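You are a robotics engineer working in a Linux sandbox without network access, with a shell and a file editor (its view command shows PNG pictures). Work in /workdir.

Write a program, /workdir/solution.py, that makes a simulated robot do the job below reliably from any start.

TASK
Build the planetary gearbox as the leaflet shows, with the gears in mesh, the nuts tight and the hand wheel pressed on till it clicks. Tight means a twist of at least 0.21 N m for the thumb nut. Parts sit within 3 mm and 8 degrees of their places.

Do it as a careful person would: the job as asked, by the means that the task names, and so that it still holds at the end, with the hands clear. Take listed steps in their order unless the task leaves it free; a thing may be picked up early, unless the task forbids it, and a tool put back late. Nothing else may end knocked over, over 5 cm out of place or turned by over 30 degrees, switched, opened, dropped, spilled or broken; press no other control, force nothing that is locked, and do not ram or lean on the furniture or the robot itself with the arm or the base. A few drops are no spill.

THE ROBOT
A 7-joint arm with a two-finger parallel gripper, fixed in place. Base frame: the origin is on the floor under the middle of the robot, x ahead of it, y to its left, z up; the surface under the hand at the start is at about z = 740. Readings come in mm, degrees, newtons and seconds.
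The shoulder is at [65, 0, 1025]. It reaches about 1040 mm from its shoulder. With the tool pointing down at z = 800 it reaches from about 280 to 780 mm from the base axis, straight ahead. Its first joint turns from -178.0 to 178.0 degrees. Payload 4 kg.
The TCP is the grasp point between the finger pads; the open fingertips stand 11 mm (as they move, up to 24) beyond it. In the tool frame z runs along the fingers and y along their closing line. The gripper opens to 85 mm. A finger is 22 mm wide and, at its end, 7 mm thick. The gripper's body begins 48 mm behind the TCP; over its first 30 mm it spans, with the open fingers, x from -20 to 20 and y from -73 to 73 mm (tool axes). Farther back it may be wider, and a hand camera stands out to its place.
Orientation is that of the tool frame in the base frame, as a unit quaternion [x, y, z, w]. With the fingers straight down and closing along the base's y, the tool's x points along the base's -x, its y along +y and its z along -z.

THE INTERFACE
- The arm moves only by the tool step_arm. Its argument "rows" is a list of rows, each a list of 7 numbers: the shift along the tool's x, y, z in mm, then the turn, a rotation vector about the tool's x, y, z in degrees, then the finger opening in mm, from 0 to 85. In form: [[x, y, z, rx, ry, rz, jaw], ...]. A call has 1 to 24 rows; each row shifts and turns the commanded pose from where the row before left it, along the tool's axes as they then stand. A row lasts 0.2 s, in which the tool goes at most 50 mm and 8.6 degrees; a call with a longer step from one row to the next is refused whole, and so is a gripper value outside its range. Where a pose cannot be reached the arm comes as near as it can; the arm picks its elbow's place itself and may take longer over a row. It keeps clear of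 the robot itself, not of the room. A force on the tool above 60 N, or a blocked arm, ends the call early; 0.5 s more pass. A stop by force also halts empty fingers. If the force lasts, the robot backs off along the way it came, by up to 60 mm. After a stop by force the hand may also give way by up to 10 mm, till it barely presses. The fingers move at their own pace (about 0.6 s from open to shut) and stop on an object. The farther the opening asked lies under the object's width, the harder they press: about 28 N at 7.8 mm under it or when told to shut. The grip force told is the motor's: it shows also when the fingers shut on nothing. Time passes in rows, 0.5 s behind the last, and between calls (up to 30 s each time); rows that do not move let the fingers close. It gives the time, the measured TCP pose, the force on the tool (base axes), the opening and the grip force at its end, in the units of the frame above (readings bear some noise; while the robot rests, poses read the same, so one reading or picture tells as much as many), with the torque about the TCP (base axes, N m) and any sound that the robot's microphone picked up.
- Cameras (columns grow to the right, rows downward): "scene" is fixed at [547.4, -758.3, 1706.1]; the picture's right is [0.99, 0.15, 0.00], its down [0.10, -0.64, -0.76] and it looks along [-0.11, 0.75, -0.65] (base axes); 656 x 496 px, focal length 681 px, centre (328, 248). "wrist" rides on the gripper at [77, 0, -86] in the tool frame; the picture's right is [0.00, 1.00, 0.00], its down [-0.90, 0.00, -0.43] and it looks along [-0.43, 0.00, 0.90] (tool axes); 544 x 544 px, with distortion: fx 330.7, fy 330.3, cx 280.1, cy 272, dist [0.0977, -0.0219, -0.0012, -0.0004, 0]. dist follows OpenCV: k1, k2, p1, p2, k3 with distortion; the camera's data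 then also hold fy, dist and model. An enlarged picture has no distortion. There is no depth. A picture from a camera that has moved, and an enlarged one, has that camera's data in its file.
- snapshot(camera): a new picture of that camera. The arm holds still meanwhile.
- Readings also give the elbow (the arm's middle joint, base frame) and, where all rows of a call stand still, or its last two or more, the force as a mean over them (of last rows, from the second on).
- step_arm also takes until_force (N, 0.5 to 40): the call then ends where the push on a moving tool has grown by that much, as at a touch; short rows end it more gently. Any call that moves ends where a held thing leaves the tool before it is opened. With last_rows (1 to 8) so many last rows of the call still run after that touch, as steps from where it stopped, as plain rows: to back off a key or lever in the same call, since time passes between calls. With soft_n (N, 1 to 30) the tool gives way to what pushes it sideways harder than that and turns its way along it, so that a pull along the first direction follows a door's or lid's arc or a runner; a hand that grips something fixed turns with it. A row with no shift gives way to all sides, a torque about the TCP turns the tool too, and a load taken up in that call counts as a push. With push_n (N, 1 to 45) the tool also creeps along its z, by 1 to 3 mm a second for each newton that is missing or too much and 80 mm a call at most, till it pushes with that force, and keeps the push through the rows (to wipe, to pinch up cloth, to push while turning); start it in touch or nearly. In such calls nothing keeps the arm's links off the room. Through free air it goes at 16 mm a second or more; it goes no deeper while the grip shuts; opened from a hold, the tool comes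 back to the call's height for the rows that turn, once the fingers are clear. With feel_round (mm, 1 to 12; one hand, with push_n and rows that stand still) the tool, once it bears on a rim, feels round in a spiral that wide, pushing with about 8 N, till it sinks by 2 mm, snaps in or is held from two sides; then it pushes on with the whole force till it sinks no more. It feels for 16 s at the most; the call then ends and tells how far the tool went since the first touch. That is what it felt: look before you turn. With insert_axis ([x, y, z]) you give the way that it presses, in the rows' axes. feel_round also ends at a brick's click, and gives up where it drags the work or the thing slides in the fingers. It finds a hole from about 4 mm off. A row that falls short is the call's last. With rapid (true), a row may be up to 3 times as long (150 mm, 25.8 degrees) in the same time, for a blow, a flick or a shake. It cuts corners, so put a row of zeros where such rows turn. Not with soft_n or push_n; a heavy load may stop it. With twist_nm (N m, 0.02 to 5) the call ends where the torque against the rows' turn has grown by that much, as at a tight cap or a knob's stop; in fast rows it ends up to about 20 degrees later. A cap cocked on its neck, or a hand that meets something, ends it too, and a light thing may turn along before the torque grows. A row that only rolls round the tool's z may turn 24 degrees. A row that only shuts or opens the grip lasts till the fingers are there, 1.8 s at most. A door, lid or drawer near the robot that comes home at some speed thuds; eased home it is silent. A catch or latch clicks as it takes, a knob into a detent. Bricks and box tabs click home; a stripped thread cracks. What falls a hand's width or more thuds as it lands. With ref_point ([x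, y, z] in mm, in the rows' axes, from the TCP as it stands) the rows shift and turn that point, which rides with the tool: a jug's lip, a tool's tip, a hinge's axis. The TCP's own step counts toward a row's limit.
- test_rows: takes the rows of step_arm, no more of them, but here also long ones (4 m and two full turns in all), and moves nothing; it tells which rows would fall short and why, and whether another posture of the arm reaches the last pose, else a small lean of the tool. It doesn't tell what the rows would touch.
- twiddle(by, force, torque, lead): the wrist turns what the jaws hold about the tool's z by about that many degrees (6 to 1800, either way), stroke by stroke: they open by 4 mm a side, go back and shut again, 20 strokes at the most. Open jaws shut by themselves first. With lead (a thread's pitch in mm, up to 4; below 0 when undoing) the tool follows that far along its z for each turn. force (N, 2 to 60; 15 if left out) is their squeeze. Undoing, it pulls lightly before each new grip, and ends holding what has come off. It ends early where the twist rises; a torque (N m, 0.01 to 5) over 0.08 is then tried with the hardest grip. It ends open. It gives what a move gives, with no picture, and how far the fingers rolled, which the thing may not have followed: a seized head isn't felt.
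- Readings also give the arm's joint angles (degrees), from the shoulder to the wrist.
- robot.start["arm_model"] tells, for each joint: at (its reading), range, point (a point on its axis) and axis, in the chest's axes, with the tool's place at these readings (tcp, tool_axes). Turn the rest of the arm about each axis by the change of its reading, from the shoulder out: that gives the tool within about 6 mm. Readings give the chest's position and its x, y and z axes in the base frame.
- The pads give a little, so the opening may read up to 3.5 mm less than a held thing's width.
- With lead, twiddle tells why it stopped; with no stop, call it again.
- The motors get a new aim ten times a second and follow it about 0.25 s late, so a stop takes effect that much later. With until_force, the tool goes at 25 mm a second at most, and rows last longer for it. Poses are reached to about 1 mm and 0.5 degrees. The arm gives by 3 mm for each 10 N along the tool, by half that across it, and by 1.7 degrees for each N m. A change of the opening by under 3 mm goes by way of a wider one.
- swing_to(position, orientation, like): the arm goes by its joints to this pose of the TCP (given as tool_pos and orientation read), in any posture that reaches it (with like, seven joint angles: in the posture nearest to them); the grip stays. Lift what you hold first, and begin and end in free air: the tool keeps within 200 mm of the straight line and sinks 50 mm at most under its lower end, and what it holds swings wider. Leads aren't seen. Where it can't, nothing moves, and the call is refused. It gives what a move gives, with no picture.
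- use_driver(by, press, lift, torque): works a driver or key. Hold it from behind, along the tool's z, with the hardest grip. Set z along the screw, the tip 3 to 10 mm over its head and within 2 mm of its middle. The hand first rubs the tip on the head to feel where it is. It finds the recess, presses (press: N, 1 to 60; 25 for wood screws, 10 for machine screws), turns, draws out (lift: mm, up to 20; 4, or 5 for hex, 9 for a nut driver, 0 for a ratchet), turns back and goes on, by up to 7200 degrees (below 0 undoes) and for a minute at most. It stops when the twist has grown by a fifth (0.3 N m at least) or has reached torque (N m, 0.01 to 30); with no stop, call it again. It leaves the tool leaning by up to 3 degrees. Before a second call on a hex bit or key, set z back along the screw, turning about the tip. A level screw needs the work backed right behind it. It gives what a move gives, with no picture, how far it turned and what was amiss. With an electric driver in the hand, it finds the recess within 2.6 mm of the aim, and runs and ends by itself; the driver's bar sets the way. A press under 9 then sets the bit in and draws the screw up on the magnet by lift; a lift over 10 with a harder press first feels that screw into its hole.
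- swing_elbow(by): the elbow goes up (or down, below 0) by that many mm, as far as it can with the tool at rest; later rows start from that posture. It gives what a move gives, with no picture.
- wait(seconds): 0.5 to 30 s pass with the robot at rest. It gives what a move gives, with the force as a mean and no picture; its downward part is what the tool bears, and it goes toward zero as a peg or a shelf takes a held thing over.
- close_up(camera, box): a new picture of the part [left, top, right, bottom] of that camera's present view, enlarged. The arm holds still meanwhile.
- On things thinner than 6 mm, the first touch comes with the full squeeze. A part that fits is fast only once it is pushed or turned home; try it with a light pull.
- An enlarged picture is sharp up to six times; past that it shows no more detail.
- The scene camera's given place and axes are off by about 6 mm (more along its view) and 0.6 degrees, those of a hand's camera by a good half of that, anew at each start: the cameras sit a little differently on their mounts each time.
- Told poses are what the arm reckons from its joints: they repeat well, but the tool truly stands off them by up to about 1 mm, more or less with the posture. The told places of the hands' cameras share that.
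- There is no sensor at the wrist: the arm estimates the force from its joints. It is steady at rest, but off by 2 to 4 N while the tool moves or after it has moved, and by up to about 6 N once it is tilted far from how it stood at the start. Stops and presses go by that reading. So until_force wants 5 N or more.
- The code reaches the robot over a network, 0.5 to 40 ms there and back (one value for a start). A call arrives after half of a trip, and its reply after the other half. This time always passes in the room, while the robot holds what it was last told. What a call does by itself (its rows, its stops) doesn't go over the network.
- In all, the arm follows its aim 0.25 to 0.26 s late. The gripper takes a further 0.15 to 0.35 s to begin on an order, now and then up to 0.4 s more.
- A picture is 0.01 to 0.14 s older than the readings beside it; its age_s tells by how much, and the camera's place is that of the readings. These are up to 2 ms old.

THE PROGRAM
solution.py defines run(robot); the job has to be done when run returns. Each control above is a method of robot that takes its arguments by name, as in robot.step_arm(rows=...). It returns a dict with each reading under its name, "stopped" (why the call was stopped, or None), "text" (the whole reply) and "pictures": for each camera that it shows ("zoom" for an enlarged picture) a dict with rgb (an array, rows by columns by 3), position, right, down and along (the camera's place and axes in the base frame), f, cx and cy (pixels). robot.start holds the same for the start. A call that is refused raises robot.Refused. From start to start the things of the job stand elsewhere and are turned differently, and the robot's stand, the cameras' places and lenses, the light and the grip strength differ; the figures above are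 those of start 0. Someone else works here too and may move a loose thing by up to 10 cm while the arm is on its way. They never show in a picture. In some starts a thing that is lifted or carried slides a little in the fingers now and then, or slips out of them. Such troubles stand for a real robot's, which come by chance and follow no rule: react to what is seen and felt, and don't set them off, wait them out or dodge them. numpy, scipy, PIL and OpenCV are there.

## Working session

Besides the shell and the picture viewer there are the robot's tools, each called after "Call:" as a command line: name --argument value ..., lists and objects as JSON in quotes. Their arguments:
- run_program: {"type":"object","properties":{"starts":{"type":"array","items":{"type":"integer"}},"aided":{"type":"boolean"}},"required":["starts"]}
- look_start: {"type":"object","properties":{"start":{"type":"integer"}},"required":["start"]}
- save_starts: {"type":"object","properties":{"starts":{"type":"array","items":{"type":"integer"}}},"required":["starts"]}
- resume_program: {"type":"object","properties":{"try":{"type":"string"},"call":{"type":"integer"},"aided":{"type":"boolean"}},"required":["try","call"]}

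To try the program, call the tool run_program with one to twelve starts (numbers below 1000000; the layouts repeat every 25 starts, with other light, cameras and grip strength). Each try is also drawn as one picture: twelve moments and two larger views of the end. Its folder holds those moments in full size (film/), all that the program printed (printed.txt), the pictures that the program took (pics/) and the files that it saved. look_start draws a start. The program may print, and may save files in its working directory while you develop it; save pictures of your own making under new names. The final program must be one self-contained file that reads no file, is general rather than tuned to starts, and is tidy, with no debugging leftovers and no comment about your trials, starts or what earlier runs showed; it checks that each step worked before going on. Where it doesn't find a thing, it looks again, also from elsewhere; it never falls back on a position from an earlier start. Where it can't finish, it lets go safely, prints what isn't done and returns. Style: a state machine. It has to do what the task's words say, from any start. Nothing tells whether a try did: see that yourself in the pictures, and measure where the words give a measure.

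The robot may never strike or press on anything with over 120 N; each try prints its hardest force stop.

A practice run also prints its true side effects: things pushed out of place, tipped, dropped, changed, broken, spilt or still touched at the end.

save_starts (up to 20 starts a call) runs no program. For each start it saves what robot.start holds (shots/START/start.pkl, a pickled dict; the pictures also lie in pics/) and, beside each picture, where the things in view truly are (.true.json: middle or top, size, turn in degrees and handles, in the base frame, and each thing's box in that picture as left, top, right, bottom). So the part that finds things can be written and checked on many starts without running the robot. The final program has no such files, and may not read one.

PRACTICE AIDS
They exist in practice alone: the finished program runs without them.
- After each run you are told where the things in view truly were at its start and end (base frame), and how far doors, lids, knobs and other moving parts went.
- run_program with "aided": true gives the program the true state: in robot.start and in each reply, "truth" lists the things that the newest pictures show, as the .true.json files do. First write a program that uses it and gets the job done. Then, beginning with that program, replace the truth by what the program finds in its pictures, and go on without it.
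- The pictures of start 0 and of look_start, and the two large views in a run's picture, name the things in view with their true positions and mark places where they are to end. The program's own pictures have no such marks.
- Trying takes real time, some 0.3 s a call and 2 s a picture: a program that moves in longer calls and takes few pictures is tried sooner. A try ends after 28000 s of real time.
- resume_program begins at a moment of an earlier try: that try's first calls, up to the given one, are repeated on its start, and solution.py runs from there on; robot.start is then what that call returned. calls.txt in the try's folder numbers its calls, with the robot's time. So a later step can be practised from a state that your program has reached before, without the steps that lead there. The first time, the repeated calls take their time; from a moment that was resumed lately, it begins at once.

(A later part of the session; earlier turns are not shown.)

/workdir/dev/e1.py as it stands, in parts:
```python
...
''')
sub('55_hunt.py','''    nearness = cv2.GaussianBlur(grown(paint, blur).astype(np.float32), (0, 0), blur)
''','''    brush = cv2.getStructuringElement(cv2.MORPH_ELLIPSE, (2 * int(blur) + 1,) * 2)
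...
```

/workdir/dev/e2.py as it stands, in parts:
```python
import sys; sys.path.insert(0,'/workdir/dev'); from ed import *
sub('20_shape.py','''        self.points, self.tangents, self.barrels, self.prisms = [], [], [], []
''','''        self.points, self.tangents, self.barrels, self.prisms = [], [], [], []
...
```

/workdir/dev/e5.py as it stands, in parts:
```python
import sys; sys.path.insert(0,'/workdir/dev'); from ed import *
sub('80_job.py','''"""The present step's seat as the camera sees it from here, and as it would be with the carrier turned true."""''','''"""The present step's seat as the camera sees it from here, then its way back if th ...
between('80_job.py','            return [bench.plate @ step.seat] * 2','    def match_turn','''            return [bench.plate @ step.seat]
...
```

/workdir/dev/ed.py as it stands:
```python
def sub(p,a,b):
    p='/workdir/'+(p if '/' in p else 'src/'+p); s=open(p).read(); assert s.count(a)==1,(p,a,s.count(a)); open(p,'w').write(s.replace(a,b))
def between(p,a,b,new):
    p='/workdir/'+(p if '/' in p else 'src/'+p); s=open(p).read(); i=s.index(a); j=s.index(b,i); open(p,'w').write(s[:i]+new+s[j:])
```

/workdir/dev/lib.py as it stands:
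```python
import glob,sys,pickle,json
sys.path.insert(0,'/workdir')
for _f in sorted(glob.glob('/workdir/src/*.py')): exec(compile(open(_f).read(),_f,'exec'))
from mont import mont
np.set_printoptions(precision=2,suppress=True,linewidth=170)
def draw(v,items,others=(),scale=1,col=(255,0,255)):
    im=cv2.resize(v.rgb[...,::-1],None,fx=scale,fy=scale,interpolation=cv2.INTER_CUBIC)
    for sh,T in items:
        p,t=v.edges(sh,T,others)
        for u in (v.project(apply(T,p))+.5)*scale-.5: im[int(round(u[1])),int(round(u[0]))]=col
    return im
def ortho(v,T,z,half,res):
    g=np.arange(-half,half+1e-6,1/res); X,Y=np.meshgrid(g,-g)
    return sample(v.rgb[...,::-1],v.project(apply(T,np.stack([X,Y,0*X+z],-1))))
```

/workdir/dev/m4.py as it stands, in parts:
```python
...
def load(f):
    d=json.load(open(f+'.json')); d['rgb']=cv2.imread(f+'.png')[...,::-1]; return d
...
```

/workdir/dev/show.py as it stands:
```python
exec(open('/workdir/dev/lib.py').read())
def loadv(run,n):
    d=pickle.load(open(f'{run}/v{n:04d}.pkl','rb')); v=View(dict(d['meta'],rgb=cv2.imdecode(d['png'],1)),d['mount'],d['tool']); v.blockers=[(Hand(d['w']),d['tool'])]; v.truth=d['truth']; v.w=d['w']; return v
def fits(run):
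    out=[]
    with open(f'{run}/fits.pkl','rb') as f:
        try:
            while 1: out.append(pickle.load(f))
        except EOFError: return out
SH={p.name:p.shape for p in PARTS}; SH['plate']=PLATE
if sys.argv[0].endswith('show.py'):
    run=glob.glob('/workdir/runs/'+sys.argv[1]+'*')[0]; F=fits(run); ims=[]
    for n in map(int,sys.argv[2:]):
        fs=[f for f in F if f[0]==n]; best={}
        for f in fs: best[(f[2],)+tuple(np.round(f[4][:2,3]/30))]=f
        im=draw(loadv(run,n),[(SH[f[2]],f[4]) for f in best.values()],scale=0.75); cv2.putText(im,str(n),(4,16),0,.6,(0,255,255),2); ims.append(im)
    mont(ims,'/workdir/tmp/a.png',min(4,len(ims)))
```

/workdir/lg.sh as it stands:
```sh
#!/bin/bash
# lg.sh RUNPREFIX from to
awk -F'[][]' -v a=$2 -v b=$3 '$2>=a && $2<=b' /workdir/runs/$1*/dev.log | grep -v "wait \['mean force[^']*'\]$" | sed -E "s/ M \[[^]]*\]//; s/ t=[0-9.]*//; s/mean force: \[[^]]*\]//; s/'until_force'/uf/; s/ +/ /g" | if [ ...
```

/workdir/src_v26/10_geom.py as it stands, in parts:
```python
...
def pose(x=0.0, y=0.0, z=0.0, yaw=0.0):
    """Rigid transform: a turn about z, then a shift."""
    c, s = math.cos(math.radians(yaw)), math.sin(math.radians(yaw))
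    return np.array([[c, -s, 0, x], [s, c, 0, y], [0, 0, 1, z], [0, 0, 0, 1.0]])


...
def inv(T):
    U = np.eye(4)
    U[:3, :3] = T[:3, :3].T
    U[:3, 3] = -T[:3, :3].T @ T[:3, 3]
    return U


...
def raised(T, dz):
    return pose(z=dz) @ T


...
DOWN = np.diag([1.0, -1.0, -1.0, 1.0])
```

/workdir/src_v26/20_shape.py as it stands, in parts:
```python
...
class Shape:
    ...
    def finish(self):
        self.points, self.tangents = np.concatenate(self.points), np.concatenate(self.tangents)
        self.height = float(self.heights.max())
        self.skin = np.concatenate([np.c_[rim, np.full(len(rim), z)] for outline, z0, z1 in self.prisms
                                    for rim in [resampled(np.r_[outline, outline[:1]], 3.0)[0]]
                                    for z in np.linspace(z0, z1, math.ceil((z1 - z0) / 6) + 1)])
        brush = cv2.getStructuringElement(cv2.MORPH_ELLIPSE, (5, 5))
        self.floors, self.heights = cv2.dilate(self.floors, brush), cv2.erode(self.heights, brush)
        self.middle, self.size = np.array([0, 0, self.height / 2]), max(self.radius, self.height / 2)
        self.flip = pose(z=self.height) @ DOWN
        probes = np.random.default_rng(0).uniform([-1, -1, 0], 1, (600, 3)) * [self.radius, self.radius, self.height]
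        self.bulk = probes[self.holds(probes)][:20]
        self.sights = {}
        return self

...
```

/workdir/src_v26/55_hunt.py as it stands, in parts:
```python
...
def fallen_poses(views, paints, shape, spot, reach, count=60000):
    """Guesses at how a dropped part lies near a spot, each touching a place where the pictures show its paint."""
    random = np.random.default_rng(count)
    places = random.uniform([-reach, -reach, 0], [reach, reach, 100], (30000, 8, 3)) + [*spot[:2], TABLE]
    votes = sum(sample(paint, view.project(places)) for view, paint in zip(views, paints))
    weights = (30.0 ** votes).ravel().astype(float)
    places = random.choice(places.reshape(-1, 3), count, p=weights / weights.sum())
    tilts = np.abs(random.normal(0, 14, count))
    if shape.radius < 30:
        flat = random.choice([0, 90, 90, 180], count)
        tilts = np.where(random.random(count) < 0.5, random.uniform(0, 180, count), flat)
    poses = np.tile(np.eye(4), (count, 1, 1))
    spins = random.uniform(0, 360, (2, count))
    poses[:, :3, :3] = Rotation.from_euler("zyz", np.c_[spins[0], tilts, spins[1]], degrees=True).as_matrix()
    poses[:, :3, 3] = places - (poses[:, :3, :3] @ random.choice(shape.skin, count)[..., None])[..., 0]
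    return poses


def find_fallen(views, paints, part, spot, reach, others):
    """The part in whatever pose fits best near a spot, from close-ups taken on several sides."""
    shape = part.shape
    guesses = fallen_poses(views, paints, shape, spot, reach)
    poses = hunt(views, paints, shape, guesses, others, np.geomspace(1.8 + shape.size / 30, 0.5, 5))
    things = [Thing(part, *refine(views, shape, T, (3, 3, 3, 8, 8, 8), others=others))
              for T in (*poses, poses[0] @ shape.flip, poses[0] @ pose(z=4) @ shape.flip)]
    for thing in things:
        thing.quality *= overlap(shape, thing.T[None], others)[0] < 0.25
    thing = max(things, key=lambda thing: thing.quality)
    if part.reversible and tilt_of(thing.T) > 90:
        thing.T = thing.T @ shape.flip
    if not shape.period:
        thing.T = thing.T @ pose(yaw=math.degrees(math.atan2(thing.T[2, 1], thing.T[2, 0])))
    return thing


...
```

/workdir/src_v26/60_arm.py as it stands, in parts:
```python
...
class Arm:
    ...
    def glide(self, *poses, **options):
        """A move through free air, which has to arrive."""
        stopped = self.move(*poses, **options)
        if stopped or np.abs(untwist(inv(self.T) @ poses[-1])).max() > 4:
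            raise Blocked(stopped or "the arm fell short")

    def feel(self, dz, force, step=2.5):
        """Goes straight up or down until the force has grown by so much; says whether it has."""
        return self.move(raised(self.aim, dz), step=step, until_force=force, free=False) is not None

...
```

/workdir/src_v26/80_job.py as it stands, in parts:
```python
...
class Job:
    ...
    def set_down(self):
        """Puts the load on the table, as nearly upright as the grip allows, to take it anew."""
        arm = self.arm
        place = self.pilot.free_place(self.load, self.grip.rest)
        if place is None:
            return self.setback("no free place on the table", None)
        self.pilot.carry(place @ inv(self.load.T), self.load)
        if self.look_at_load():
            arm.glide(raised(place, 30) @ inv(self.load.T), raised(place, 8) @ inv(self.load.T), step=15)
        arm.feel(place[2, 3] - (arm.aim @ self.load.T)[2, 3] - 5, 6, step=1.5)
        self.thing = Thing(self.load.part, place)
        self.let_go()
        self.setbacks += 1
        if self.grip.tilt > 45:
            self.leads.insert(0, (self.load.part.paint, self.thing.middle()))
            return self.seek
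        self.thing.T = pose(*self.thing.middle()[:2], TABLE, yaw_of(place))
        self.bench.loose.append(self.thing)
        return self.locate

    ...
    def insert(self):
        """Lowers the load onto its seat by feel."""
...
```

Call:
run_program --starts '[150,151,152,153,154,155,156,157,158,159,160,161]' --aided true

```text
start 150: the program ran to its end; ended at 1592 s after 653 calls; force stops 0; side effects: none; picture: runs/026_start150/film.png
truly, at the start (base frame, mm): planet carrier middle [272.0, 249.0, 759.0], turned 28.0 degrees; ring gear middle [218.0, 629.0, 748.0], turned 100.0 degrees; sun gear middle [-80.0, 690.0, 773.0], turned 26.0 degrees; bearing bridge middle [625.0, 336.0, 744.0], turned 137.0 degrees; planet gear middle [102.0, 446.0, 755.0], turned -49.0 degrees; planet bush middle [531.0, -20.0, 755.0], turned -143.0 degrees; spacer middle [389.0, 268.0, 750.0], turned 162.0 degrees; planet gear middle [163.0, 399.0, 755.0], turned 108.0 degrees; planet bush middle [593.0, 170.0, 755.0], turned 98.0 degrees; spacer middle [230.0, 344.0, 750.0], turned 84.0 degrees; planet bush middle [653.0, -55.0, 755.0], turned -126.0 degrees; spacer middle [511.0, 399.0, 750.0], turned 176.0 degrees; thumb nut middle [368.0, 167.0, 747.0], turned -41.0 degrees; thumb nut middle [714.0, 125.0, 747.0], turned 35.0 degrees; thumb nut middle [417.0, 221.0, 747.0], turned -63.0 degrees; hand wheel middle [564.0, 104.0, 749.0], turned -24.0 degrees
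truly, at the end (base frame, mm): planet carrier middle [338.0, 419.0, 771.0], turned 76.0 degrees; ring gear middle [356.0, 415.0, 770.0], turned 75.0 degrees; sun gear middle [346.0, 417.0, 795.0], turned 5.0 degrees; bearing bridge middle [625.0, 336.0, 744.0], turned 137.0 degrees; planet gear middle [311.0, 426.0, 776.0], turned -136.0 degrees; planet bush middle [312.0, 426.0, 776.0], turned -134.0 degrees; spacer middle [339.0, 449.0, 760.0], turned -84.0 degrees; planet gear middle [356.0, 383.0, 776.0], turned 103.0 degrees; planet bush middle [371.0, 443.0, 776.0], turned 161.0 degrees; spacer middle [294.0, 365.0, 788.0], turned 55.0 degrees; planet gear middle [371.0, 443.0, 776.0], turned 163.0 degrees; planet bush middle [356.0, 383.0, 776.0], turned -42.0 degrees; spacer middle [418.0, 399.0, 788.0], turned -98.0 degrees; thumb nut middle [368.0, 167.0, 747.0], turned -41.0 degrees; thumb nut middle [714.0, 125.0, 747.0], turned 35.0 degrees; thumb nut middle [417.0, 221.0, 747.0], turned -63.0 degrees
[88] planet bush: test drop
[184] ring gear: test drop
[232] planet gear: test drop
[373] spacer: test drop
[439] spacer: test drop
[453] spacer: no room for the fingers
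[465] spacer: no room for the fingers
[477] spacer: no room for the fingers
[489] spacer: no room for the fingers
[501] spacer: no room for the fingers
[513] spacer: no room for the fingers
[525] spacer: no room for the fingers
[567] spacer: no room for the fingers
[579] spacer: no room for the fingers
[591] spacer: no room for the fingers
[603] spacer: no room for the fingers
[615] spacer: no room for the fingers
[628] spacer: no room for the fingers
[640] spacer: no room for the fingers
[652] spacer: no room for the fingers
[653] not done: spacer, bearing bridge, thumb nut, thumb nut, thumb nut, hand wheel

start 151: the program ran to its end; ended at 1991 s after 860 calls; force stops 0; side effects: none; picture: runs/026_start151/film.png
truly, at the start (base frame, mm): planet carrier middle [285.0, 330.0, 759.0], turned -94.0 degrees; ring gear middle [339.0, 604.0, 748.0], turned 148.0 degrees; sun gear middle [142.0, 567.0, 773.0], turned 74.0 degrees; bearing bridge middle [667.0, 251.0, 744.0], turned 39.0 degrees; planet gear middle [212.0, 470.0, 755.0], turned 154.0 degrees; planet bush middle [762.0, 160.0, 755.0], turned 18.0 degrees; spacer middle [293.0, 216.0, 750.0], turned -178.0 degrees; planet gear middle [29.0, 559.0, 755.0], turned 135.0 degrees; planet bush middle [623.0, 2.0, 755.0], turned -87.0 degrees; spacer middle [221.0, 397.0, 750.0], turned 107.0 degrees; planet gear middle [205.0, 756.0, 755.0], turned 64.0 degrees; planet bush middle [640.0, -104.0, 755.0], turned 144.0 degrees; spacer middle [573.0, -86.0, 750.0], turned -151.0 degrees; thumb nut middle [823.0, 63.0, 747.0], turned 30.0 degrees; thumb nut middle [560.0, 12.0, 747.0], turned 3.0 degrees; thumb nut middle [412.0, 117.0, 747.0], turned 55.0 degrees
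truly, at the end (base frame, mm): planet carrier middle [455.0, 303.0, 771.0], turned -165.0 degrees; ring gear middle [462.0, 309.0, 769.0], turned 75.0 degrees; sun gear middle [453.0, 311.0, 795.0], turned -2.0 degrees; bearing bridge middle [470.0, 306.0, 802.0], turned 75.0 degrees; planet gear middle [418.0, 321.0, 776.0], turned 136.0 degrees; planet bush middle [478.0, 336.0, 776.0], turned 51.0 degrees; spacer middle [400.0, 259.0, 787.0], turned -178.0 degrees; planet gear middle [462.0, 277.0, 776.0], turned 136.0 degrees; planet bush middle [462.0, 277.0, 776.0], turned -21.0 degrees; planet gear middle [478.0, 336.0, 776.0], turned 16.0 degrees; planet bush middle [418.0, 321.0, 776.0], turned 163.0 degrees; spacer middle [524.0, 292.0, 787.0], turned -56.0 degrees; thumb nut middle [524.0, 292.0, 813.0], turned -11.0 degrees; thumb nut middle [433.0, 383.0, 813.0], turned -101.0 degrees; thumb nut middle [400.0, 259.0, 813.0], turned 58.0 degrees; hand wheel middle [453.0, 311.0, 827.0], turned 74.0 degrees
[199] planet gear: not under the hand
[287] planet gear: test drop
[505] thumb nut: slipped from the fingers
[515] thumb nut: not seen standing there
[622] thumb nut: test drop
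[641] thumb nut: the fingers met something
[659] thumb nut: the fingers met something
[860] the gearbox is built

start 152: the program ran to its end; ended at 1607 s after 689 calls; force stops 0; side effects: none; picture: runs/026_start152/film.png
truly, at the start (base frame, mm): planet carrier middle [280.0, 667.0, 759.0], turned -8.0 degrees; ring gear middle [86.0, 610.0, 748.0], turned -46.0 degrees; sun gear middle [248.0, 844.0, 773.0], turned 7.0 degrees; bearing bridge middle [496.0, 307.0, 744.0], turned 58.0 degrees; planet gear middle [-27.0, 713.0, 755.0], turned 169.0 degrees; planet bush middle [305.0, 238.0, 755.0], turned 139.0 degrees; spacer middle [396.0, 592.0, 750.0], turned -103.0 degrees; planet gear middle [-105.0, 652.0, 755.0], turned -50.0 degrees; planet bush middle [615.0, 23.0, 755.0], turned 78.0 degrees; spacer middle [338.0, 310.0, 750.0], turned -32.0 degrees; planet gear middle [130.0, 395.0, 755.0], turned -171.0 degrees; planet bush middle [262.0, 323.0, 755.0], turned 103.0 degrees; spacer middle [418.0, 203.0, 750.0], turned 125.0 degrees; thumb nut middle [537.0, 30.0, 747.0], turned -15.0 degrees; thumb nut middle [464.0, 27.0, 747.0], turned 2.0 degrees; thumb nut middle [404.0, 114.0, 747.0], turned -121.0 degrees
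truly, at the end (base frame, mm): planet carrier middle [302.0, 455.0, 771.0], turned 76.0 degrees; ring gear middle [304.0, 446.0, 769.0], turned -45.0 degrees; sun gear middle [311.0, 453.0, 795.0], turned 2.0 degrees; bearing bridge middle [329.0, 448.0, 802.0], turned 75.0 degrees; planet gear middle [336.0, 478.0, 776.0], turned 134.0 degrees; planet bush middle [320.0, 419.0, 776.0], turned -178.0 degrees; spacer middle [292.0, 525.0, 787.0], turned -166.0 degrees; planet gear middle [275.0, 462.0, 776.0], turned -166.0 degrees; planet bush middle [336.0, 479.0, 776.0], turned 161.0 degrees; spacer middle [259.0, 400.0, 787.0], turned -119.0 degrees; planet gear middle [320.0, 419.0, 776.0], turned -136.0 degrees; planet bush middle [276.0, 462.0, 776.0], turned 74.0 degrees; thumb nut middle [382.0, 434.0, 813.0], turned 89.0 degrees; thumb nut middle [292.0, 524.0, 813.0], turned 63.0 degrees; thumb nut middle [259.0, 400.0, 813.0], turned -110.0 degrees; hand wheel middle [310.0, 453.0, 827.0], turned 107.0 degrees
[171] ring gear: test drop
[214] planet gear: test drop
[301] planet gear: test drop
[444] spacer: stuck above its seat
[471] bearing bridge: slipped from the fingers
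[564] thumb nut: not recognised in the fingers
[689] the gearbox is built

start 153: the program ran to its end; ended at 1618 s after 658 calls; force stops 0; side effects: none; picture: runs/026_start153/film.png
truly, at the start (base frame, mm): planet carrier middle [141.0, 544.0, 759.0], turned -9.0 degrees; ring gear middle [329.0, 594.0, 748.0], turned 35.0 degrees; sun gear middle [91.0, 706.0, 773.0], turned 174.0 degrees; bearing bridge middle [758.0, 136.0, 744.0], turned -43.0 degrees; planet gear middle [18.0, 616.0, 755.0], turned -27.0 degrees; planet bush middle [541.0, 192.0, 755.0], turned 132.0 degrees; spacer middle [507.0, 50.0, 750.0], turned -138.0 degrees; planet gear middle [214.0, 667.0, 755.0], turned 151.0 degrees; planet bush middle [561.0, 28.0, 755.0], turned 143.0 degrees; spacer middle [304.0, 340.0, 750.0], turned 144.0 degrees; planet gear middle [312.0, 870.0, 755.0], turned -150.0 degrees; planet bush middle [244.0, 351.0, 755.0], turned 64.0 degrees; spacer middle [542.0, 127.0, 750.0], turned -19.0 degrees; thumb nut middle [646.0, 66.0, 747.0], turned 1.0 degrees; thumb nut middle [532.0, 348.0, 747.0], turned -51.0 degrees; thumb nut middle [642.0, 430.0, 747.0], turned 0.0 degrees
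truly, at the end (base frame, mm): planet carrier middle [423.0, 424.0, 771.0], turned -44.0 degrees; ring gear middle [410.0, 411.0, 769.0], turned -45.0 degrees; sun gear middle [417.0, 417.0, 795.0], turned 154.0 degrees; bearing bridge middle [404.0, 405.0, 802.0], turned -45.0 degrees; planet gear middle [427.0, 382.0, 776.0], turned -47.0 degrees; planet bush middle [442.0, 443.0, 776.0], turned 176.0 degrees; spacer middle [398.0, 489.0, 787.0], turned -135.0 degrees; planet gear middle [382.0, 426.0, 776.0], turned 74.0 degrees; planet bush middle [427.0, 383.0, 776.0], turned -135.0 degrees; spacer middle [364.0, 365.0, 787.0], turned 148.0 degrees; planet gear middle [442.0, 443.0, 776.0], turned -167.0 degrees; planet bush middle [382.0, 426.0, 776.0], turned 112.0 degrees; thumb nut middle [365.0, 365.0, 813.0], turned 16.0 degrees; thumb nut middle [489.0, 398.0, 813.0], turned 105.0 degrees; thumb nut middle [398.0, 489.0, 813.0], turned -134.0 degrees; hand wheel middle [417.0, 417.0, 827.0], turned 93.0 degrees
[98] planet bush: test drop
[213] ring gear: not under the hand
[430] spacer: test drop
[658] the gearbox is built

start 154: the program ran to its end; ended at 918 s after 387 calls; force stops 0; side effects: none; picture: runs/026_start154/film.png
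truly, at the start (base frame, mm): planet carrier middle [199.0, 413.0, 759.0], turned 145.0 degrees; ring gear middle [309.0, 545.0, 748.0], turned -78.0 degrees; sun gear middle [172.0, 725.0, 773.0], turned -125.0 degrees; bearing bridge middle [867.0, 68.0, 744.0], turned -25.0 degrees; planet gear middle [88.0, 446.0, 755.0], turned -72.0 degrees; planet bush middle [324.0, 158.0, 755.0], turned 9.0 degrees; spacer middle [232.0, 277.0, 750.0], turned -14.0 degrees; planet gear middle [118.0, 578.0, 755.0], turned 4.0 degrees; planet bush middle [569.0, 296.0, 755.0], turned -113.0 degrees; spacer middle [613.0, 194.0, 750.0], turned 145.0 degrees; planet gear middle [84.0, 661.0, 755.0], turned 141.0 degrees; planet bush middle [374.0, 125.0, 755.0], turned -161.0 degrees; spacer middle [302.0, 203.0, 750.0], turned -118.0 degrees; thumb nut middle [501.0, 78.0, 747.0], turned 69.0 degrees; thumb nut middle [462.0, 20.0, 747.0], turned -110.0 degrees; thumb nut middle [693.0, 256.0, 747.0], turned -106.0 degrees
truly, at the end (base frame, mm): 
[67] planet carrier: test drop
[131] planet carrier: not in sight
[233] planet carrier: not in sight
[318] planet carrier: not in sight
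[372] planet carrier: the arm fell short
[377] planet carrier: the arm fell short
[382] planet carrier: the arm fell short
[383] planet carrier: the arm fell short
[387] not done: planet carrier, planet bush, planet bush, planet bush, ring gear, planet gear, planet gear, planet gear, sun gear, spacer, spacer, spacer, bearing bridge, thumb nut, thumb nut, thumb nut, hand wheel

start 155: the program ran to its end; ended at 1653 s after 698 calls; force stops 0; side effects: none; picture: runs/026_start155/film.png
truly, at the start (base frame, mm): planet carrier middle [139.0, 493.0, 759.0], turned 12.0 degrees; ring gear middle [263.0, 639.0, 748.0], turned -149.0 degrees; sun gear middle [-5.0, 574.0, 773.0], turned 14.0 degrees; bearing bridge middle [653.0, 348.0, 744.0], turned -4.0 degrees; planet gear middle [144.0, 867.0, 755.0], turned -13.0 degrees; planet bush middle [624.0, 64.0, 755.0], turned -95.0 degrees; spacer middle [207.0, 401.0, 750.0], turned -135.0 degrees; planet gear middle [58.0, 748.0, 755.0], turned 168.0 degrees; planet bush middle [487.0, 552.0, 755.0], turned -57.0 degrees; spacer middle [487.0, 318.0, 750.0], turned -78.0 degrees; planet gear middle [53.0, 654.0, 755.0], turned -49.0 degrees; planet bush middle [527.0, 92.0, 755.0], turned -56.0 degrees; spacer middle [511.0, 140.0, 750.0], turned 113.0 degrees; thumb nut middle [448.0, 124.0, 747.0], turned 36.0 degrees; thumb nut middle [690.0, 135.0, 747.0], turned -179.0 degrees; thumb nut middle [527.0, 514.0, 747.0], turned -32.0 degrees
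truly, at the end (base frame, mm): planet carrier middle [373.0, 455.0, 771.0], turned 75.0 degrees; ring gear middle [379.0, 462.0, 769.0], turned -165.0 degrees; sun gear middle [382.0, 453.0, 795.0], turned -1.0 degrees; bearing bridge middle [368.0, 440.0, 802.0], turned -45.0 degrees; planet gear middle [407.0, 478.0, 776.0], turned -44.0 degrees; planet bush middle [347.0, 462.0, 776.0], turned -89.0 degrees; spacer middle [362.0, 524.0, 787.0], turned 178.0 degrees; planet gear middle [347.0, 462.0, 776.0], turned 75.0 degrees; planet bush middle [407.0, 478.0, 776.0], turned -46.0 degrees; planet gear middle [391.0, 418.0, 776.0], turned -45.0 degrees; planet bush middle [391.0, 418.0, 776.0], turned -77.0 degrees; spacer middle [329.0, 400.0, 787.0], turned 143.0 degrees; thumb nut middle [329.0, 400.0, 813.0], turned -17.0 degrees; thumb nut middle [453.0, 434.0, 813.0], turned -57.0 degrees; thumb nut middle [362.0, 524.0, 813.0], turned -177.0 degrees; hand wheel middle [382.0, 453.0, 827.0], turned -92.0 degrees
[113] planet bush: test drop
[445] bearing bridge: test drop
[481] thumb nut: not under the hand
[533] thumb nut: test drop
[698] the gearbox is built

start 156: the program ran to its end; ended at 1477 s after 590 calls; force stops 0; side effects: none; picture: runs/026_start156/film.png
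truly, at the start (base frame, mm): planet carrier middle [99.0, 575.0, 759.0], turned 33.0 degrees; ring gear middle [268.0, 657.0, 748.0], turned -54.0 degrees; sun gear middle [14.0, 759.0, 773.0], turned 53.0 degrees; bearing bridge middle [575.0, 291.0, 744.0], turned -69.0 degrees; planet gear middle [210.0, 372.0, 755.0], turned -49.0 degrees; planet bush middle [458.0, 140.0, 755.0], turned 94.0 degrees; spacer middle [720.0, 195.0, 750.0], turned 102.0 degrees; planet gear middle [177.0, 482.0, 755.0], turned -3.0 degrees; planet bush middle [492.0, 553.0, 755.0], turned 129.0 degrees; spacer middle [297.0, 262.0, 750.0], turned 168.0 degrees; planet gear middle [-42.0, 620.0, 755.0], turned 85.0 degrees; planet bush middle [291.0, 350.0, 755.0], turned -128.0 degrees; spacer middle [333.0, 302.0, 750.0], turned -107.0 degrees; thumb nut middle [432.0, 192.0, 747.0], turned 122.0 degrees; thumb nut middle [632.0, 108.0, 747.0], turned 153.0 degrees; thumb nut middle [558.0, 129.0, 747.0], turned -8.0 degrees
truly, at the end (base frame, mm): planet carrier middle [373.0, 455.0, 771.0], turned 75.0 degrees; ring gear middle [380.0, 462.0, 769.0], turned -165.0 degrees; sun gear middle [382.0, 453.0, 795.0], turned -28.0 degrees; bearing bridge middle [377.0, 471.0, 802.0], turned -165.0 degrees; planet gear middle [392.0, 417.0, 776.0], turned -46.0 degrees; planet bush middle [392.0, 418.0, 776.0], turned 159.0 degrees; planet gear middle [348.0, 462.0, 776.0], turned -77.0 degrees; planet bush middle [407.0, 478.0, 776.0], turned 101.0 degrees; spacer middle [330.0, 400.0, 787.0], turned 161.0 degrees; planet gear middle [407.0, 478.0, 776.0], turned 44.0 degrees; planet bush middle [347.0, 462.0, 776.0], turned -166.0 degrees; spacer middle [363.0, 525.0,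 787.0], turned -128.0 degrees; thumb nut middle [329.0, 400.0, 813.0], turned 107.0 degrees; thumb nut middle [453.0, 434.0, 813.0], turned -62.0 degrees; thumb nut middle [362.0, 524.0, 813.0], turned -122.0 degrees; hand wheel middle [382.0, 453.0, 827.0], turned 170.0 degrees
[381] bearing bridge: test drop
[393] bearing bridge: not under the hand
[476] thumb nut: test drop
[590] the gearbox is built

start 157: the program ran to its end; ended at 1558 s after 630 calls; force stops 0; side effects: none; picture: runs/026_start157/film.png
truly, at the start (base frame, mm): planet carrier middle [285.0, 221.0, 759.0], turned 46.0 degrees; ring gear middle [121.0, 431.0, 748.0], turned -162.0 degrees; sun gear middle [249.0, 600.0, 773.0], turned 73.0 degrees; bearing bridge middle [668.0, 223.0, 744.0], turned 151.0 degrees; planet gear middle [232.0, 336.0, 755.0], turned 93.0 degrees; planet bush middle [452.0, 116.0, 755.0], turned 97.0 degrees; spacer middle [570.0, 298.0, 750.0], turned 93.0 degrees; planet gear middle [63.0, 672.0, 755.0], turned -51.0 degrees; planet bush middle [555.0, 26.0, 755.0], turned 121.0 degrees; spacer middle [626.0, -29.0, 750.0], turned -160.0 degrees; planet gear middle [242.0, 813.0, 755.0], turned -111.0 degrees; planet bush middle [426.0, 78.0, 755.0], turned 109.0 degrees; spacer middle [467.0, 33.0, 750.0], turned 124.0 degrees; thumb nut middle [757.0, 3.0, 747.0], turned -93.0 degrees; thumb nut middle [733.0, 78.0, 747.0], turned -60.0 degrees; thumb nut middle [571.0, 113.0, 747.0], turned -150.0 degrees
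truly, at the end (base frame, mm): planet carrier middle [424.0, 353.0, 771.0], turned -46.0 degrees; ring gear middle [415.0, 356.0, 769.0], turned -165.0 degrees; sun gear middle [417.0, 347.0, 795.0], turned -5.0 degrees; bearing bridge middle [413.0, 364.0, 802.0], turned -165.0 degrees; planet gear middle [426.0, 312.0, 776.0], turned 106.0 degrees; planet bush middle [426.0, 312.0, 776.0], turned 154.0 degrees; planet gear middle [382.0, 357.0, 776.0], turned -134.0 degrees; planet bush middle [443.0, 372.0, 776.0], turned 165.0 degrees; spacer middle [398.0, 418.0, 787.0], turned -141.0 degrees; planet gear middle [443.0, 372.0, 776.0], turned -163.0 degrees; planet bush middle [382.0, 357.0, 776.0], turned 118.0 degrees; spacer middle [365.0, 295.0, 787.0], turned 170.0 degrees; thumb nut middle [398.0, 418.0, 813.0], turned 171.0 degrees; thumb nut middle [489.0, 328.0, 813.0], turned -150.0 degrees; thumb nut middle [365.0, 294.0, 813.0], turned -157.0 degrees; hand wheel middle [418.0, 347.0, 827.0], turned 25.0 degrees
[458] thumb nut: test drop
[467] thumb nut: not seen standing there
[630] the gearbox is built

start 158: the program ran to its end; ended at 1616 s after 691 calls; force stops 0; side effects: none; picture: runs/026_start158/film.png
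truly, at the start (base frame, mm): planet carrier middle [118.0, 443.0, 759.0], turned 83.0 degrees; ring gear middle [244.0, 651.0, 748.0], turned -135.0 degrees; sun gear middle [310.0, 527.0, 773.0], turned -9.0 degrees; bearing bridge middle [836.0, 256.0, 744.0], turned -70.0 degrees; planet gear middle [400.0, 258.0, 755.0], turned -22.0 degrees; planet bush middle [546.0, 344.0, 755.0], turned 130.0 degrees; spacer middle [421.0, 166.0, 750.0], turned -139.0 degrees; planet gear middle [127.0, 720.0, 755.0], turned 58.0 degrees; planet bush middle [689.0, 282.0, 755.0], turned 148.0 degrees; spacer middle [297.0, 309.0, 750.0], turned 34.0 degrees; planet gear middle [-8.0, 658.0, 755.0], turned 35.0 degrees; planet bush middle [530.0, 43.0, 755.0], turned -116.0 degrees; spacer middle [722.0, 182.0, 750.0], turned -177.0 degrees; thumb nut middle [768.0, 46.0, 747.0], turned 89.0 degrees; thumb nut middle [591.0, 22.0, 747.0], turned -47.0 degrees; thumb nut middle [502.0, 141.0, 747.0], turned -27.0 degrees
truly, at the end (base frame, mm): planet carrier middle [409.0, 420.0, 771.0], turned 74.0 degrees; ring gear middle [410.0, 411.0, 769.0], turned -45.0 degrees; sun gear middle [417.0, 417.0, 795.0], turned -4.0 degrees; bearing bridge middle [404.0, 404.0, 802.0], turned -45.0 degrees; planet gear middle [426.0, 382.0, 776.0], turned 18.0 degrees; planet bush middle [426.0, 383.0, 776.0], turned -172.0 degrees; planet gear middle [443.0, 442.0, 776.0], turned 47.0 degrees; planet bush middle [443.0, 443.0, 776.0], turned 170.0 degrees; spacer middle [365.0, 365.0, 787.0], turned 21.0 degrees; planet gear middle [383.0, 428.0, 776.0], turned -44.0 degrees; planet bush middle [383.0, 428.0, 776.0], turned -108.0 degrees; spacer middle [489.0, 398.0, 787.0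], turned -57.0 degrees; thumb nut middle [489.0, 398.0, 813.0], turned -134.0 degrees; thumb nut middle [398.0, 489.0, 813.0], turned -138.0 degrees; thumb nut middle [365.0, 365.0, 813.0], turned -18.0 degrees; hand wheel middle [417.0, 417.0, 827.0], turned 104.0 degrees
[218] planet gear: slipped from the fingers
[261] planet gear: slipped from the fingers
[353] spacer: slipped from the fingers
[363] spacer: not seen standing there
[656] hand wheel: test drop
[691] the gearbox is built

start 159: the program ran to its end; ended at 1936 s after 818 calls; force stops 0; side effects: none; picture: runs/026_start159/film.png
truly, at the start (base frame, mm): planet carrier middle [152.0, 492.0, 759.0], turned 51.0 degrees; ring gear middle [281.0, 600.0, 748.0], turned -23.0 degrees; sun gear middle [222.0, 778.0, 773.0], turned -90.0 degrees; bearing bridge middle [570.0, 264.0, 744.0], turned -125.0 degrees; planet gear middle [49.0, 508.0, 755.0], turned 34.0 degrees; planet bush middle [503.0, 100.0, 755.0], turned 79.0 degrees; spacer middle [591.0, 69.0, 750.0], turned 101.0 degrees; planet gear middle [136.0, 699.0, 755.0], turned -11.0 degrees; planet bush middle [521.0, 525.0, 755.0], turned 47.0 degrees; spacer middle [235.0, 348.0, 750.0], turned -138.0 degrees; planet gear middle [50.0, 610.0, 755.0], turned 79.0 degrees; planet bush middle [368.0, 246.0, 755.0], turned -145.0 degrees; spacer middle [644.0, 98.0, 750.0], turned 23.0 degrees; thumb nut middle [469.0, 192.0, 747.0], turned 87.0 degrees; thumb nut middle [709.0, 135.0, 747.0], turned 118.0 degrees; thumb nut middle [806.0, 188.0, 747.0], turned -140.0 degrees
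truly, at the end (base frame, mm): planet carrier middle [409.0, 420.0, 771.0], turned 74.0 degrees; ring gear middle [411.0, 410.0, 769.0], turned -45.0 degrees; sun gear middle [418.0, 417.0, 795.0], turned -92.0 degrees; bearing bridge middle [413.0, 435.0, 802.0], turned -165.0 degrees; planet gear middle [427.0, 382.0, 776.0], turned 16.0 degrees; planet bush middle [426.0, 382.0, 776.0], turned 157.0 degrees; spacer middle [365.0, 365.0, 787.0], turned 146.0 degrees; planet gear middle [443.0, 442.0, 776.0], turned -45.0 degrees; planet bush middle [443.0, 443.0, 776.0], turned -2.0 degrees; spacer middle [398.0, 489.0, 787.0], turned 177.0 degrees; planet gear middle [383.0, 427.0, 776.0], turned -15.0 degrees; planet bush middle [383.0, 427.0, 776.0], turned 177.0 degrees; thumb nut middle [365.0, 365.0, 813.0], turned 80.0 degrees; thumb nut middle [489.0, 398.0, 813.0], turned -117.0 degrees; thumb nut middle [398.0, 489.0, 813.0], turned 117.0 degrees; hand wheel middle [418.0, 417.0, 826.0], turned 49.0 degrees
[91] planet bush: test drop
[145] planet bush: not in sight
[197] planet bush: test drop
[282] planet bush: not seen standing there
[370] planet gear: test drop
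[759] thumb nut: stuck above its seat
[818] the gearbox is built

start 160: the program ran to its end; ended at 1772 s after 777 calls; force stops 0; side effects: none; picture: runs/026_start160/film.png
truly, at the start (base frame, mm): planet carrier middle [315.0, 419.0, 759.0], turned -30.0 degrees; ring gear middle [446.0, 601.0, 748.0], turned -81.0 degrees; sun gear middle [193.0, 639.0, 773.0], turned -177.0 degrees; bearing bridge middle [730.0, 222.0, 744.0], turned 50.0 degrees; planet gear middle [228.0, 359.0, 755.0], turned 5.0 degrees; planet bush middle [389.0, 213.0, 755.0], turned 109.0 degrees; spacer middle [659.0, 70.0, 750.0], turned 111.0 degrees; planet gear middle [252.0, 503.0, 755.0], turned 110.0 degrees; planet bush middle [888.0, 323.0, 755.0], turned -9.0 degrees; spacer middle [578.0, 67.0, 750.0], turned -132.0 degrees; planet gear middle [416.0, 788.0, 755.0], turned 114.0 degrees; planet bush middle [565.0, 180.0, 755.0], turned -42.0 degrees; spacer middle [797.0, 108.0, 750.0], turned -53.0 degrees; thumb nut middle [636.0, 121.0, 747.0], turned -137.0 degrees; thumb nut middle [766.0, 50.0, 747.0], turned -45.0 degrees; thumb nut middle [511.0, 146.0, 747.0], turned -42.0 degrees
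truly, at the end (base frame, mm): planet carrier middle [530.0, 389.0, 771.0], turned -46.0 degrees; ring gear middle [521.0, 391.0, 769.0], turned -165.0 degrees; sun gear middle [523.0, 382.0, 795.0], turned 87.0 degrees; bearing bridge middle [541.0, 377.0, 802.0], turned 75.0 degrees; planet gear middle [533.0, 347.0, 776.0], turned 16.0 degrees; planet bush middle [489.0, 392.0, 776.0], turned 81.0 degrees; planet gear middle [489.0, 392.0, 776.0], turned 46.0 degrees; planet bush middle [549.0, 407.0, 776.0], turned 2.0 degrees; spacer middle [471.0, 330.0, 787.0], turned -103.0 degrees; planet gear middle [549.0, 408.0, 776.0], turned 76.0 degrees; planet bush middle [532.0, 347.0, 776.0], turned 16.0 degrees; spacer middle [595.0, 363.0, 787.0], turned 26.0 degrees; thumb nut middle [504.0, 454.0, 813.0], turned 107.0 degrees; thumb nut middle [595.0, 363.0, 813.0], turned 85.0 degrees; thumb nut middle [471.0, 330.0, 813.0], turned -46.0 degrees; hand wheel middle [523.0, 382.0, 827.0], turned -95.0 degrees
[186] ring gear: not recognised in the fingers
[201] ring gear: not under the hand
[223] ring gear: slipped from the fingers
[232] ring gear: not seen standing there
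[369] sun gear: test drop
[479] spacer: slipped from the fingers
[489] spacer: not seen standing there
[777] the gearbox is built

start 161: the program ran to its end; ended at 1699 s after 730 calls; force stops 0; side effects: none; picture: runs/026_start161/film.png
truly, at the start (base frame, mm): planet carrier middle [188.0, 496.0, 759.0], turned 67.0 degrees; ring gear middle [320.0, 584.0, 748.0], turned 53.0 degrees; bearing bridge middle [621.0, 183.0, 744.0], turned -4.0 degrees; planet gear middle [177.0, 337.0, 755.0], turned 101.0 degrees; planet bush middle [660.0, 327.0, 755.0], turned 162.0 degrees; spacer middle [419.0, 129.0, 750.0], turned -107.0 degrees; planet gear middle [63.0, 585.0, 755.0], turned 170.0 degrees; planet bush middle [479.0, 134.0, 755.0], turned -118.0 degrees; spacer middle [559.0, 9.0, 750.0], turned -97.0 degrees; planet gear middle [122.0, 624.0, 755.0], turned -137.0 degrees; planet bush middle [309.0, 278.0, 755.0], turned 178.0 degrees; spacer middle [276.0, 396.0, 750.0], turned -100.0 degrees; thumb nut middle [777.0, 10.0, 747.0], turned 0.0 degrees; thumb nut middle [847.0, 222.0, 747.0], turned -115.0 degrees; thumb nut middle [524.0, 46.0, 747.0], turned -152.0 degrees; hand wheel middle [617.0, -27.0, 749.0], turned 134.0 degrees
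truly, at the end (base frame, mm): planet carrier middle [455.0, 373.0, 771.0], turned -164.0 degrees; ring gear middle [462.0, 380.0, 769.0], turned 75.0 degrees; sun gear middle [452.0, 382.0, 795.0], turned -115.0 degrees; bearing bridge middle [470.0, 377.0, 802.0], turned 75.0 degrees; planet gear middle [463.0, 348.0, 776.0], turned 103.0 degrees; planet bush middle [478.0, 408.0, 776.0], turned 174.0 degrees; spacer middle [400.0, 330.0, 787.0], turned -84.0 degrees; planet gear middle [418.0, 391.0, 776.0], turned -77.0 degrees; planet bush middle [463.0, 348.0, 776.0], turned -58.0 degrees; spacer middle [525.0, 363.0, 787.0], turned -36.0 degrees; planet gear middle [478.0, 408.0, 776.0], turned 163.0 degrees; planet bush middle [418.0, 391.0, 776.0], turned 147.0 degrees; thumb nut middle [524.0, 363.0, 813.0], turned 123.0 degrees; thumb nut middle [433.0, 453.0, 813.0], turned 131.0 degrees; thumb nut middle [400.0, 330.0, 813.0], turned -147.0 degrees; hand wheel middle [453.0, 382.0, 827.0], turned 178.0 degrees
[66] planet carrier: slipped from the fingers
[75] planet carrier: not seen standing there
[230] planet gear: not under the hand
[272] planet gear: test drop
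[297] planet gear: slipped from the fingers
[531] thumb nut: test drop
[730] the gearbox is built
```

```bash
cd /workdir; ./lg.sh 026_start154 60 131 | grep -E "PRINT|FALLEN" | cut -c1-220; ./lg.sh 026_start154 364 387 q | cut -c1-200; python3 dev/show.py 026_start154 72 75 78 81
```

```text
[67] PRINT dropped at [-3. 18. 99.]
[67] PRINT planet carrier: test drop
[81] FALLEN [75, 78, 81] [376.0, 369.0, 770.0] q=0.19 [381.25 352.89 780.82] 68 52s [([361.0, 370.0, 771.0], 104)]
[91] FALLEN [85, 88, 91] [345.0, 342.0, 770.0] q=0.13 [366.03 376.2 769.92] 6 66s [([361.0, 370.0, 771.0], 104)]
[101] FALLEN [95, 98, 101] [403.0, 357.0, 770.0] q=0.15 [377.65 359.04 783.39] 43 34s [([361.0, 370.0, 771.0], 104)]
[111] FALLEN [105, 108, 111] [418.0, 418.0, 770.0] q=0.13 [377.67 357.6 783.71] 55 28s [([361.0, 370.0, 771.0], 104)]
[121] FALLEN [115, 118, 121] [418.0, 276.0, 770.0] q=0.19 [366.57 377.55 772.89] 3 39s [([361.0, 370.0, 771.0], 104)]
[131] FALLEN [125, 128, 131] [489.0, 347.0, 770.0] q=0.21 [375.44 366.41 785.16] 21 49s [([361.0, 370.0, 771.0], 104)]
[131] PRINT planet carrier: not in sight
[364] fit measure planet carrier q=0.60 [373.27 365.96 779.06] yaw -140.80 tilt 75.87 d [-0.14 0.13 0.18 0.11 0.19 -0.05]
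[365] mv1 [381.0, 353.2, 858.1] F [0.8, -0.3, -0.3] w 37.6 0.1 q [31, 36, 2, 102, -40, 50, -60] 
[366] mv7 {uf: 8} [381.2, 352.9, 823.7] F [0.6, 1.1, -0.1] w 37.6 0.1 q [30, 40, 1, 103, -42, 46, -57] 
[367] mv2 [381.3, 353.0, 823.8] F [0.2, 1.4, -0.3] w 22.1 38.2 q [30, 40, 1, 103, -42, 46, -57] 
[368] mv2 [381.2, 352.5, 835.5] F [0.3, -0.2, -2.0] w 22.1 38.4 q [31, 38, 1, 103, -41, 47, -58] 
[368] STATE set_down (0, 'planet carrier') real 1731
[369] mv21 [154.6, 419.8, 806.5] F [-3.1, -1.3, -0.7] w 22.1 37.8 q [129, 52, 32, 109, 32, 42, -132] 
[371] held planet carrier q=0.56 [ 0.64 -0.13 0.91] [-0.15 0.45 -0.19]
[372] mv3 [153.7, 419.8, 789.1] F [-6.1, -3.3, 35.4] w 22.1 38.6 q [130, 56, 32, 108, 32, 41, -135] 
[372] PRINT planet carrier: the arm fell short
[372] STATE back_off (0, 'planet carrier') real 1745
[373] mv5 [154.9, 418.7, 813.8] F [-2.1, -1.9, -1.4] w 22.1 37.8 q [129, 51, 32, 109, 32, 43, -132] 
[373] STATE set_down (0, 'planet carrier') real 1746
[374] mv3 [160.5, 438.3, 806.6] F [-2.2, -1.1, 0.0] w 22.1 38.2 q [127, 53, 32, 106, 32, 43, -130] 
[376] held planet carrier q=0.56 [ 4.23 0.11 -3.63] [0.02 0.53 0.35]
[377] mv4 [162.1, 438.5, 783.5] F [-4.4, -1.7, 32.5] w 22.1 39.1 q [127, 57, 32, 105, 31, 41, -133] 
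[377] PRINT planet carrier: the arm fell short
[377] STATE back_off (0, 'planet carrier') real 1755
[378] mv4 [162.5, 438.1, 809.4] F [-1.9, -1.7, -0.7] w 22.1 37.3 q [127, 52, 32, 106, 32, 43, -129] 
[378] STATE set_down (0, 'planet carrier') real 1756
[379] mv5 [150.3, 399.3, 804.4] F [-2.5, -2.1, -0.9] w 22.1 38.2 q [130, 51, 32, 113, 33, 40, -135] 
[381] held planet carrier q=0.57 [ 4.42 0.03 -3.8 ] [-0.18 0.46 -0.1 ]
[382] mv4 [149.4, 399.7, 776.3] F [-5.2, -3.2, 32.7] w 22.1 37.7 q [131, 56, 32, 112, 32, 38, -138] 
[382] PRINT planet carrier: the arm fell short
[383] mv5 [149.7, 405.1, 791.4] F [-2.0, -1.9, -0.3] w 22.1 38.1 q [125, 53, 29, 105, 26, 47, -133] 
[383] PRINT planet carrier: the arm fell short
[384] mv21 {uf: 6} [150.2, 406.1, 778.3] F [-2.9, -1.3, 1.9] w 22.1 38.3 q [124, 55, 29, 105, 25, 46, -134] stopped in row 8: TOUCH
[385] mv2 [150.1, 406.1, 778.4] F [-3.3, -1.6, 0.5] w 31.4 0.1 q [124, 55, 29, 105, 25, 46, -134] 
[386] mv4 [150.2, 405.1, 808.4] F [-3.3, -1.7, 0.9] w 31.4 0.1 q [125, 51, 29, 105, 26, 49, -132] 
[387] mv8 [150.0, 406.2, 1000.4] F [-1.7, -1.1, 0.5] w 31.4 0.2 q [140, 36, 55, 97, 17, 69, -106] 
[387] PRINT not done: planet carrier, planet bush, planet bush, planet bush, ring gear, planet gear, planet gear, planet gear, sun gear, spacer, spacer, spacer, bearing bridge, thumb nut, thumb nut, t
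```

View /workdir/tmp/a.png

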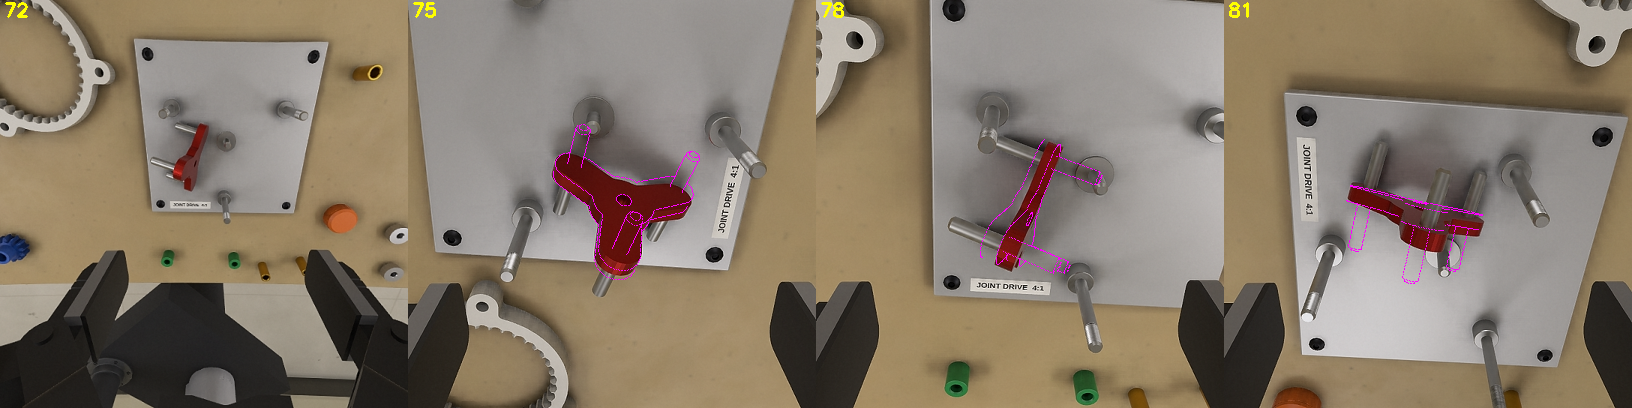

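```bash
cd /workdir && python3 - <<'E'
import sys; sys.path.insert(0,'dev')
from ed import *
sub('20_shape.py','''        self.flip = pose(z=self.height) @ DOWN
''','''        _, z0, z1 = max(self.prisms, key=lambda prism: np.ptp(prism[0]))
        self.flip = pose(z=z0 + z1) @ DOWN
''')
between('55_hunt.py','    tilts = np.abs(random.normal(0, 14, count))','    poses = np.tile','''    tilts = random.normal(0, 14, count)
    if shape.radius < 50:
        flat = random.choice([0, 90, 90, 180], count) + tilts * (shape.radius > 30)
        tilts = np.where(random.random(count) < 0.5, random.uniform(0, 180, count), flat)
''')
sub('55_hunt.py','poses[0] @ pose(z=4) @ shape.flip)]','poses[0] @ pose(z=shape.height) @ DOWN)]')
sub('80_job.py','''            arm.glide(raised(place, 30) @ inv(self.load.T), raised(place, 8) @ inv(self.load.T), step=15)
        arm.feel(place[2, 3] - (arm.aim @ self.load.T)[2, 3] - 5, 6, step=1.5)
''','''            arm.glide(raised(place, 36) @ inv(self.load.T), step=15)
        arm.feel(place[2, 3] - (arm.aim @ self.load.T)[2, 3] - 5, 7, step=2)
''')
E
grep -n "flip" src/*.py | cut -c1-150
python3 dev/p4.py 026 2 carrier | tail -3; cut -c1-110 tmp/p4.txt;  python3 dev/p4.py 015 2 carrier | tail -3; cut -c1-110 tmp/p4.txt
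```

```text
src/20_shape.py:64:        self.flip = pose(z=z0 + z1) @ DOWN
src/55_hunt.py:92:              for T in (*poses, poses[0] @ shape.flip, poses[0] @ pose(z=shape.height) @ DOWN)]
src/55_hunt.py:97:        thing.T = thing.T @ shape.flip
src/70_bench.py:201:        ends = [thing.T, thing.T @ part.shape.flip] if part.reversible and not thing.standing() else [thing.T]
11
planet carrier absent  54 111 old 0.13 new 0.81 d -1.0 tilt 104 [] 9s
planet carrier absent  54 121 old 0.19 new 0.94 d -1.0 tilt 104 [] 10s
planet carrier absent  54 131 old 0.21 new 0.18 d -1.0 tilt 78 [] 10s
planet carrier present 54 101 old 0.15 new 0.87 d 10.1 tilt 104 104 9s
planet carrier present 54 173 old 0.17 new 0.80 d 10.1 tilt 104 104 10s
planet carrier present 54 183 old 0.12 new 0.88 d 10.2 tilt 104 104 10s
planet carrier present 54 193 old 0.15 new 0.86 d 9.9 tilt 104 104 9s
planet carrier present 54 278 old 0.12 new 0.82 d 10.0 tilt 104 104 9s
planet carrier present 54 81 old 0.19 new 0.82 d 10.2 tilt 104 104 11s
planet carrier present 54 91 old 0.13 new 0.85 d 9.9 tilt 104 104 11s
planet carrier present 61 84 old 0.84 new 0.84 d 8.3 tilt 10 10 5s
4
planet carrier present 56 80 old 0.80 new 0.80 d 8.9 tilt 14 15 10s
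planet carrier present 57 77 old 0.82 new 0.82 d 8.1 tilt 10 10 10s
planet carrier present 76 77 old 0.82 new 0.82 d 8.7 tilt 12 12 9s
planet carrier present 77 76 old 0.82 new 0.82 d 8.6 tilt 15 15 9s
```

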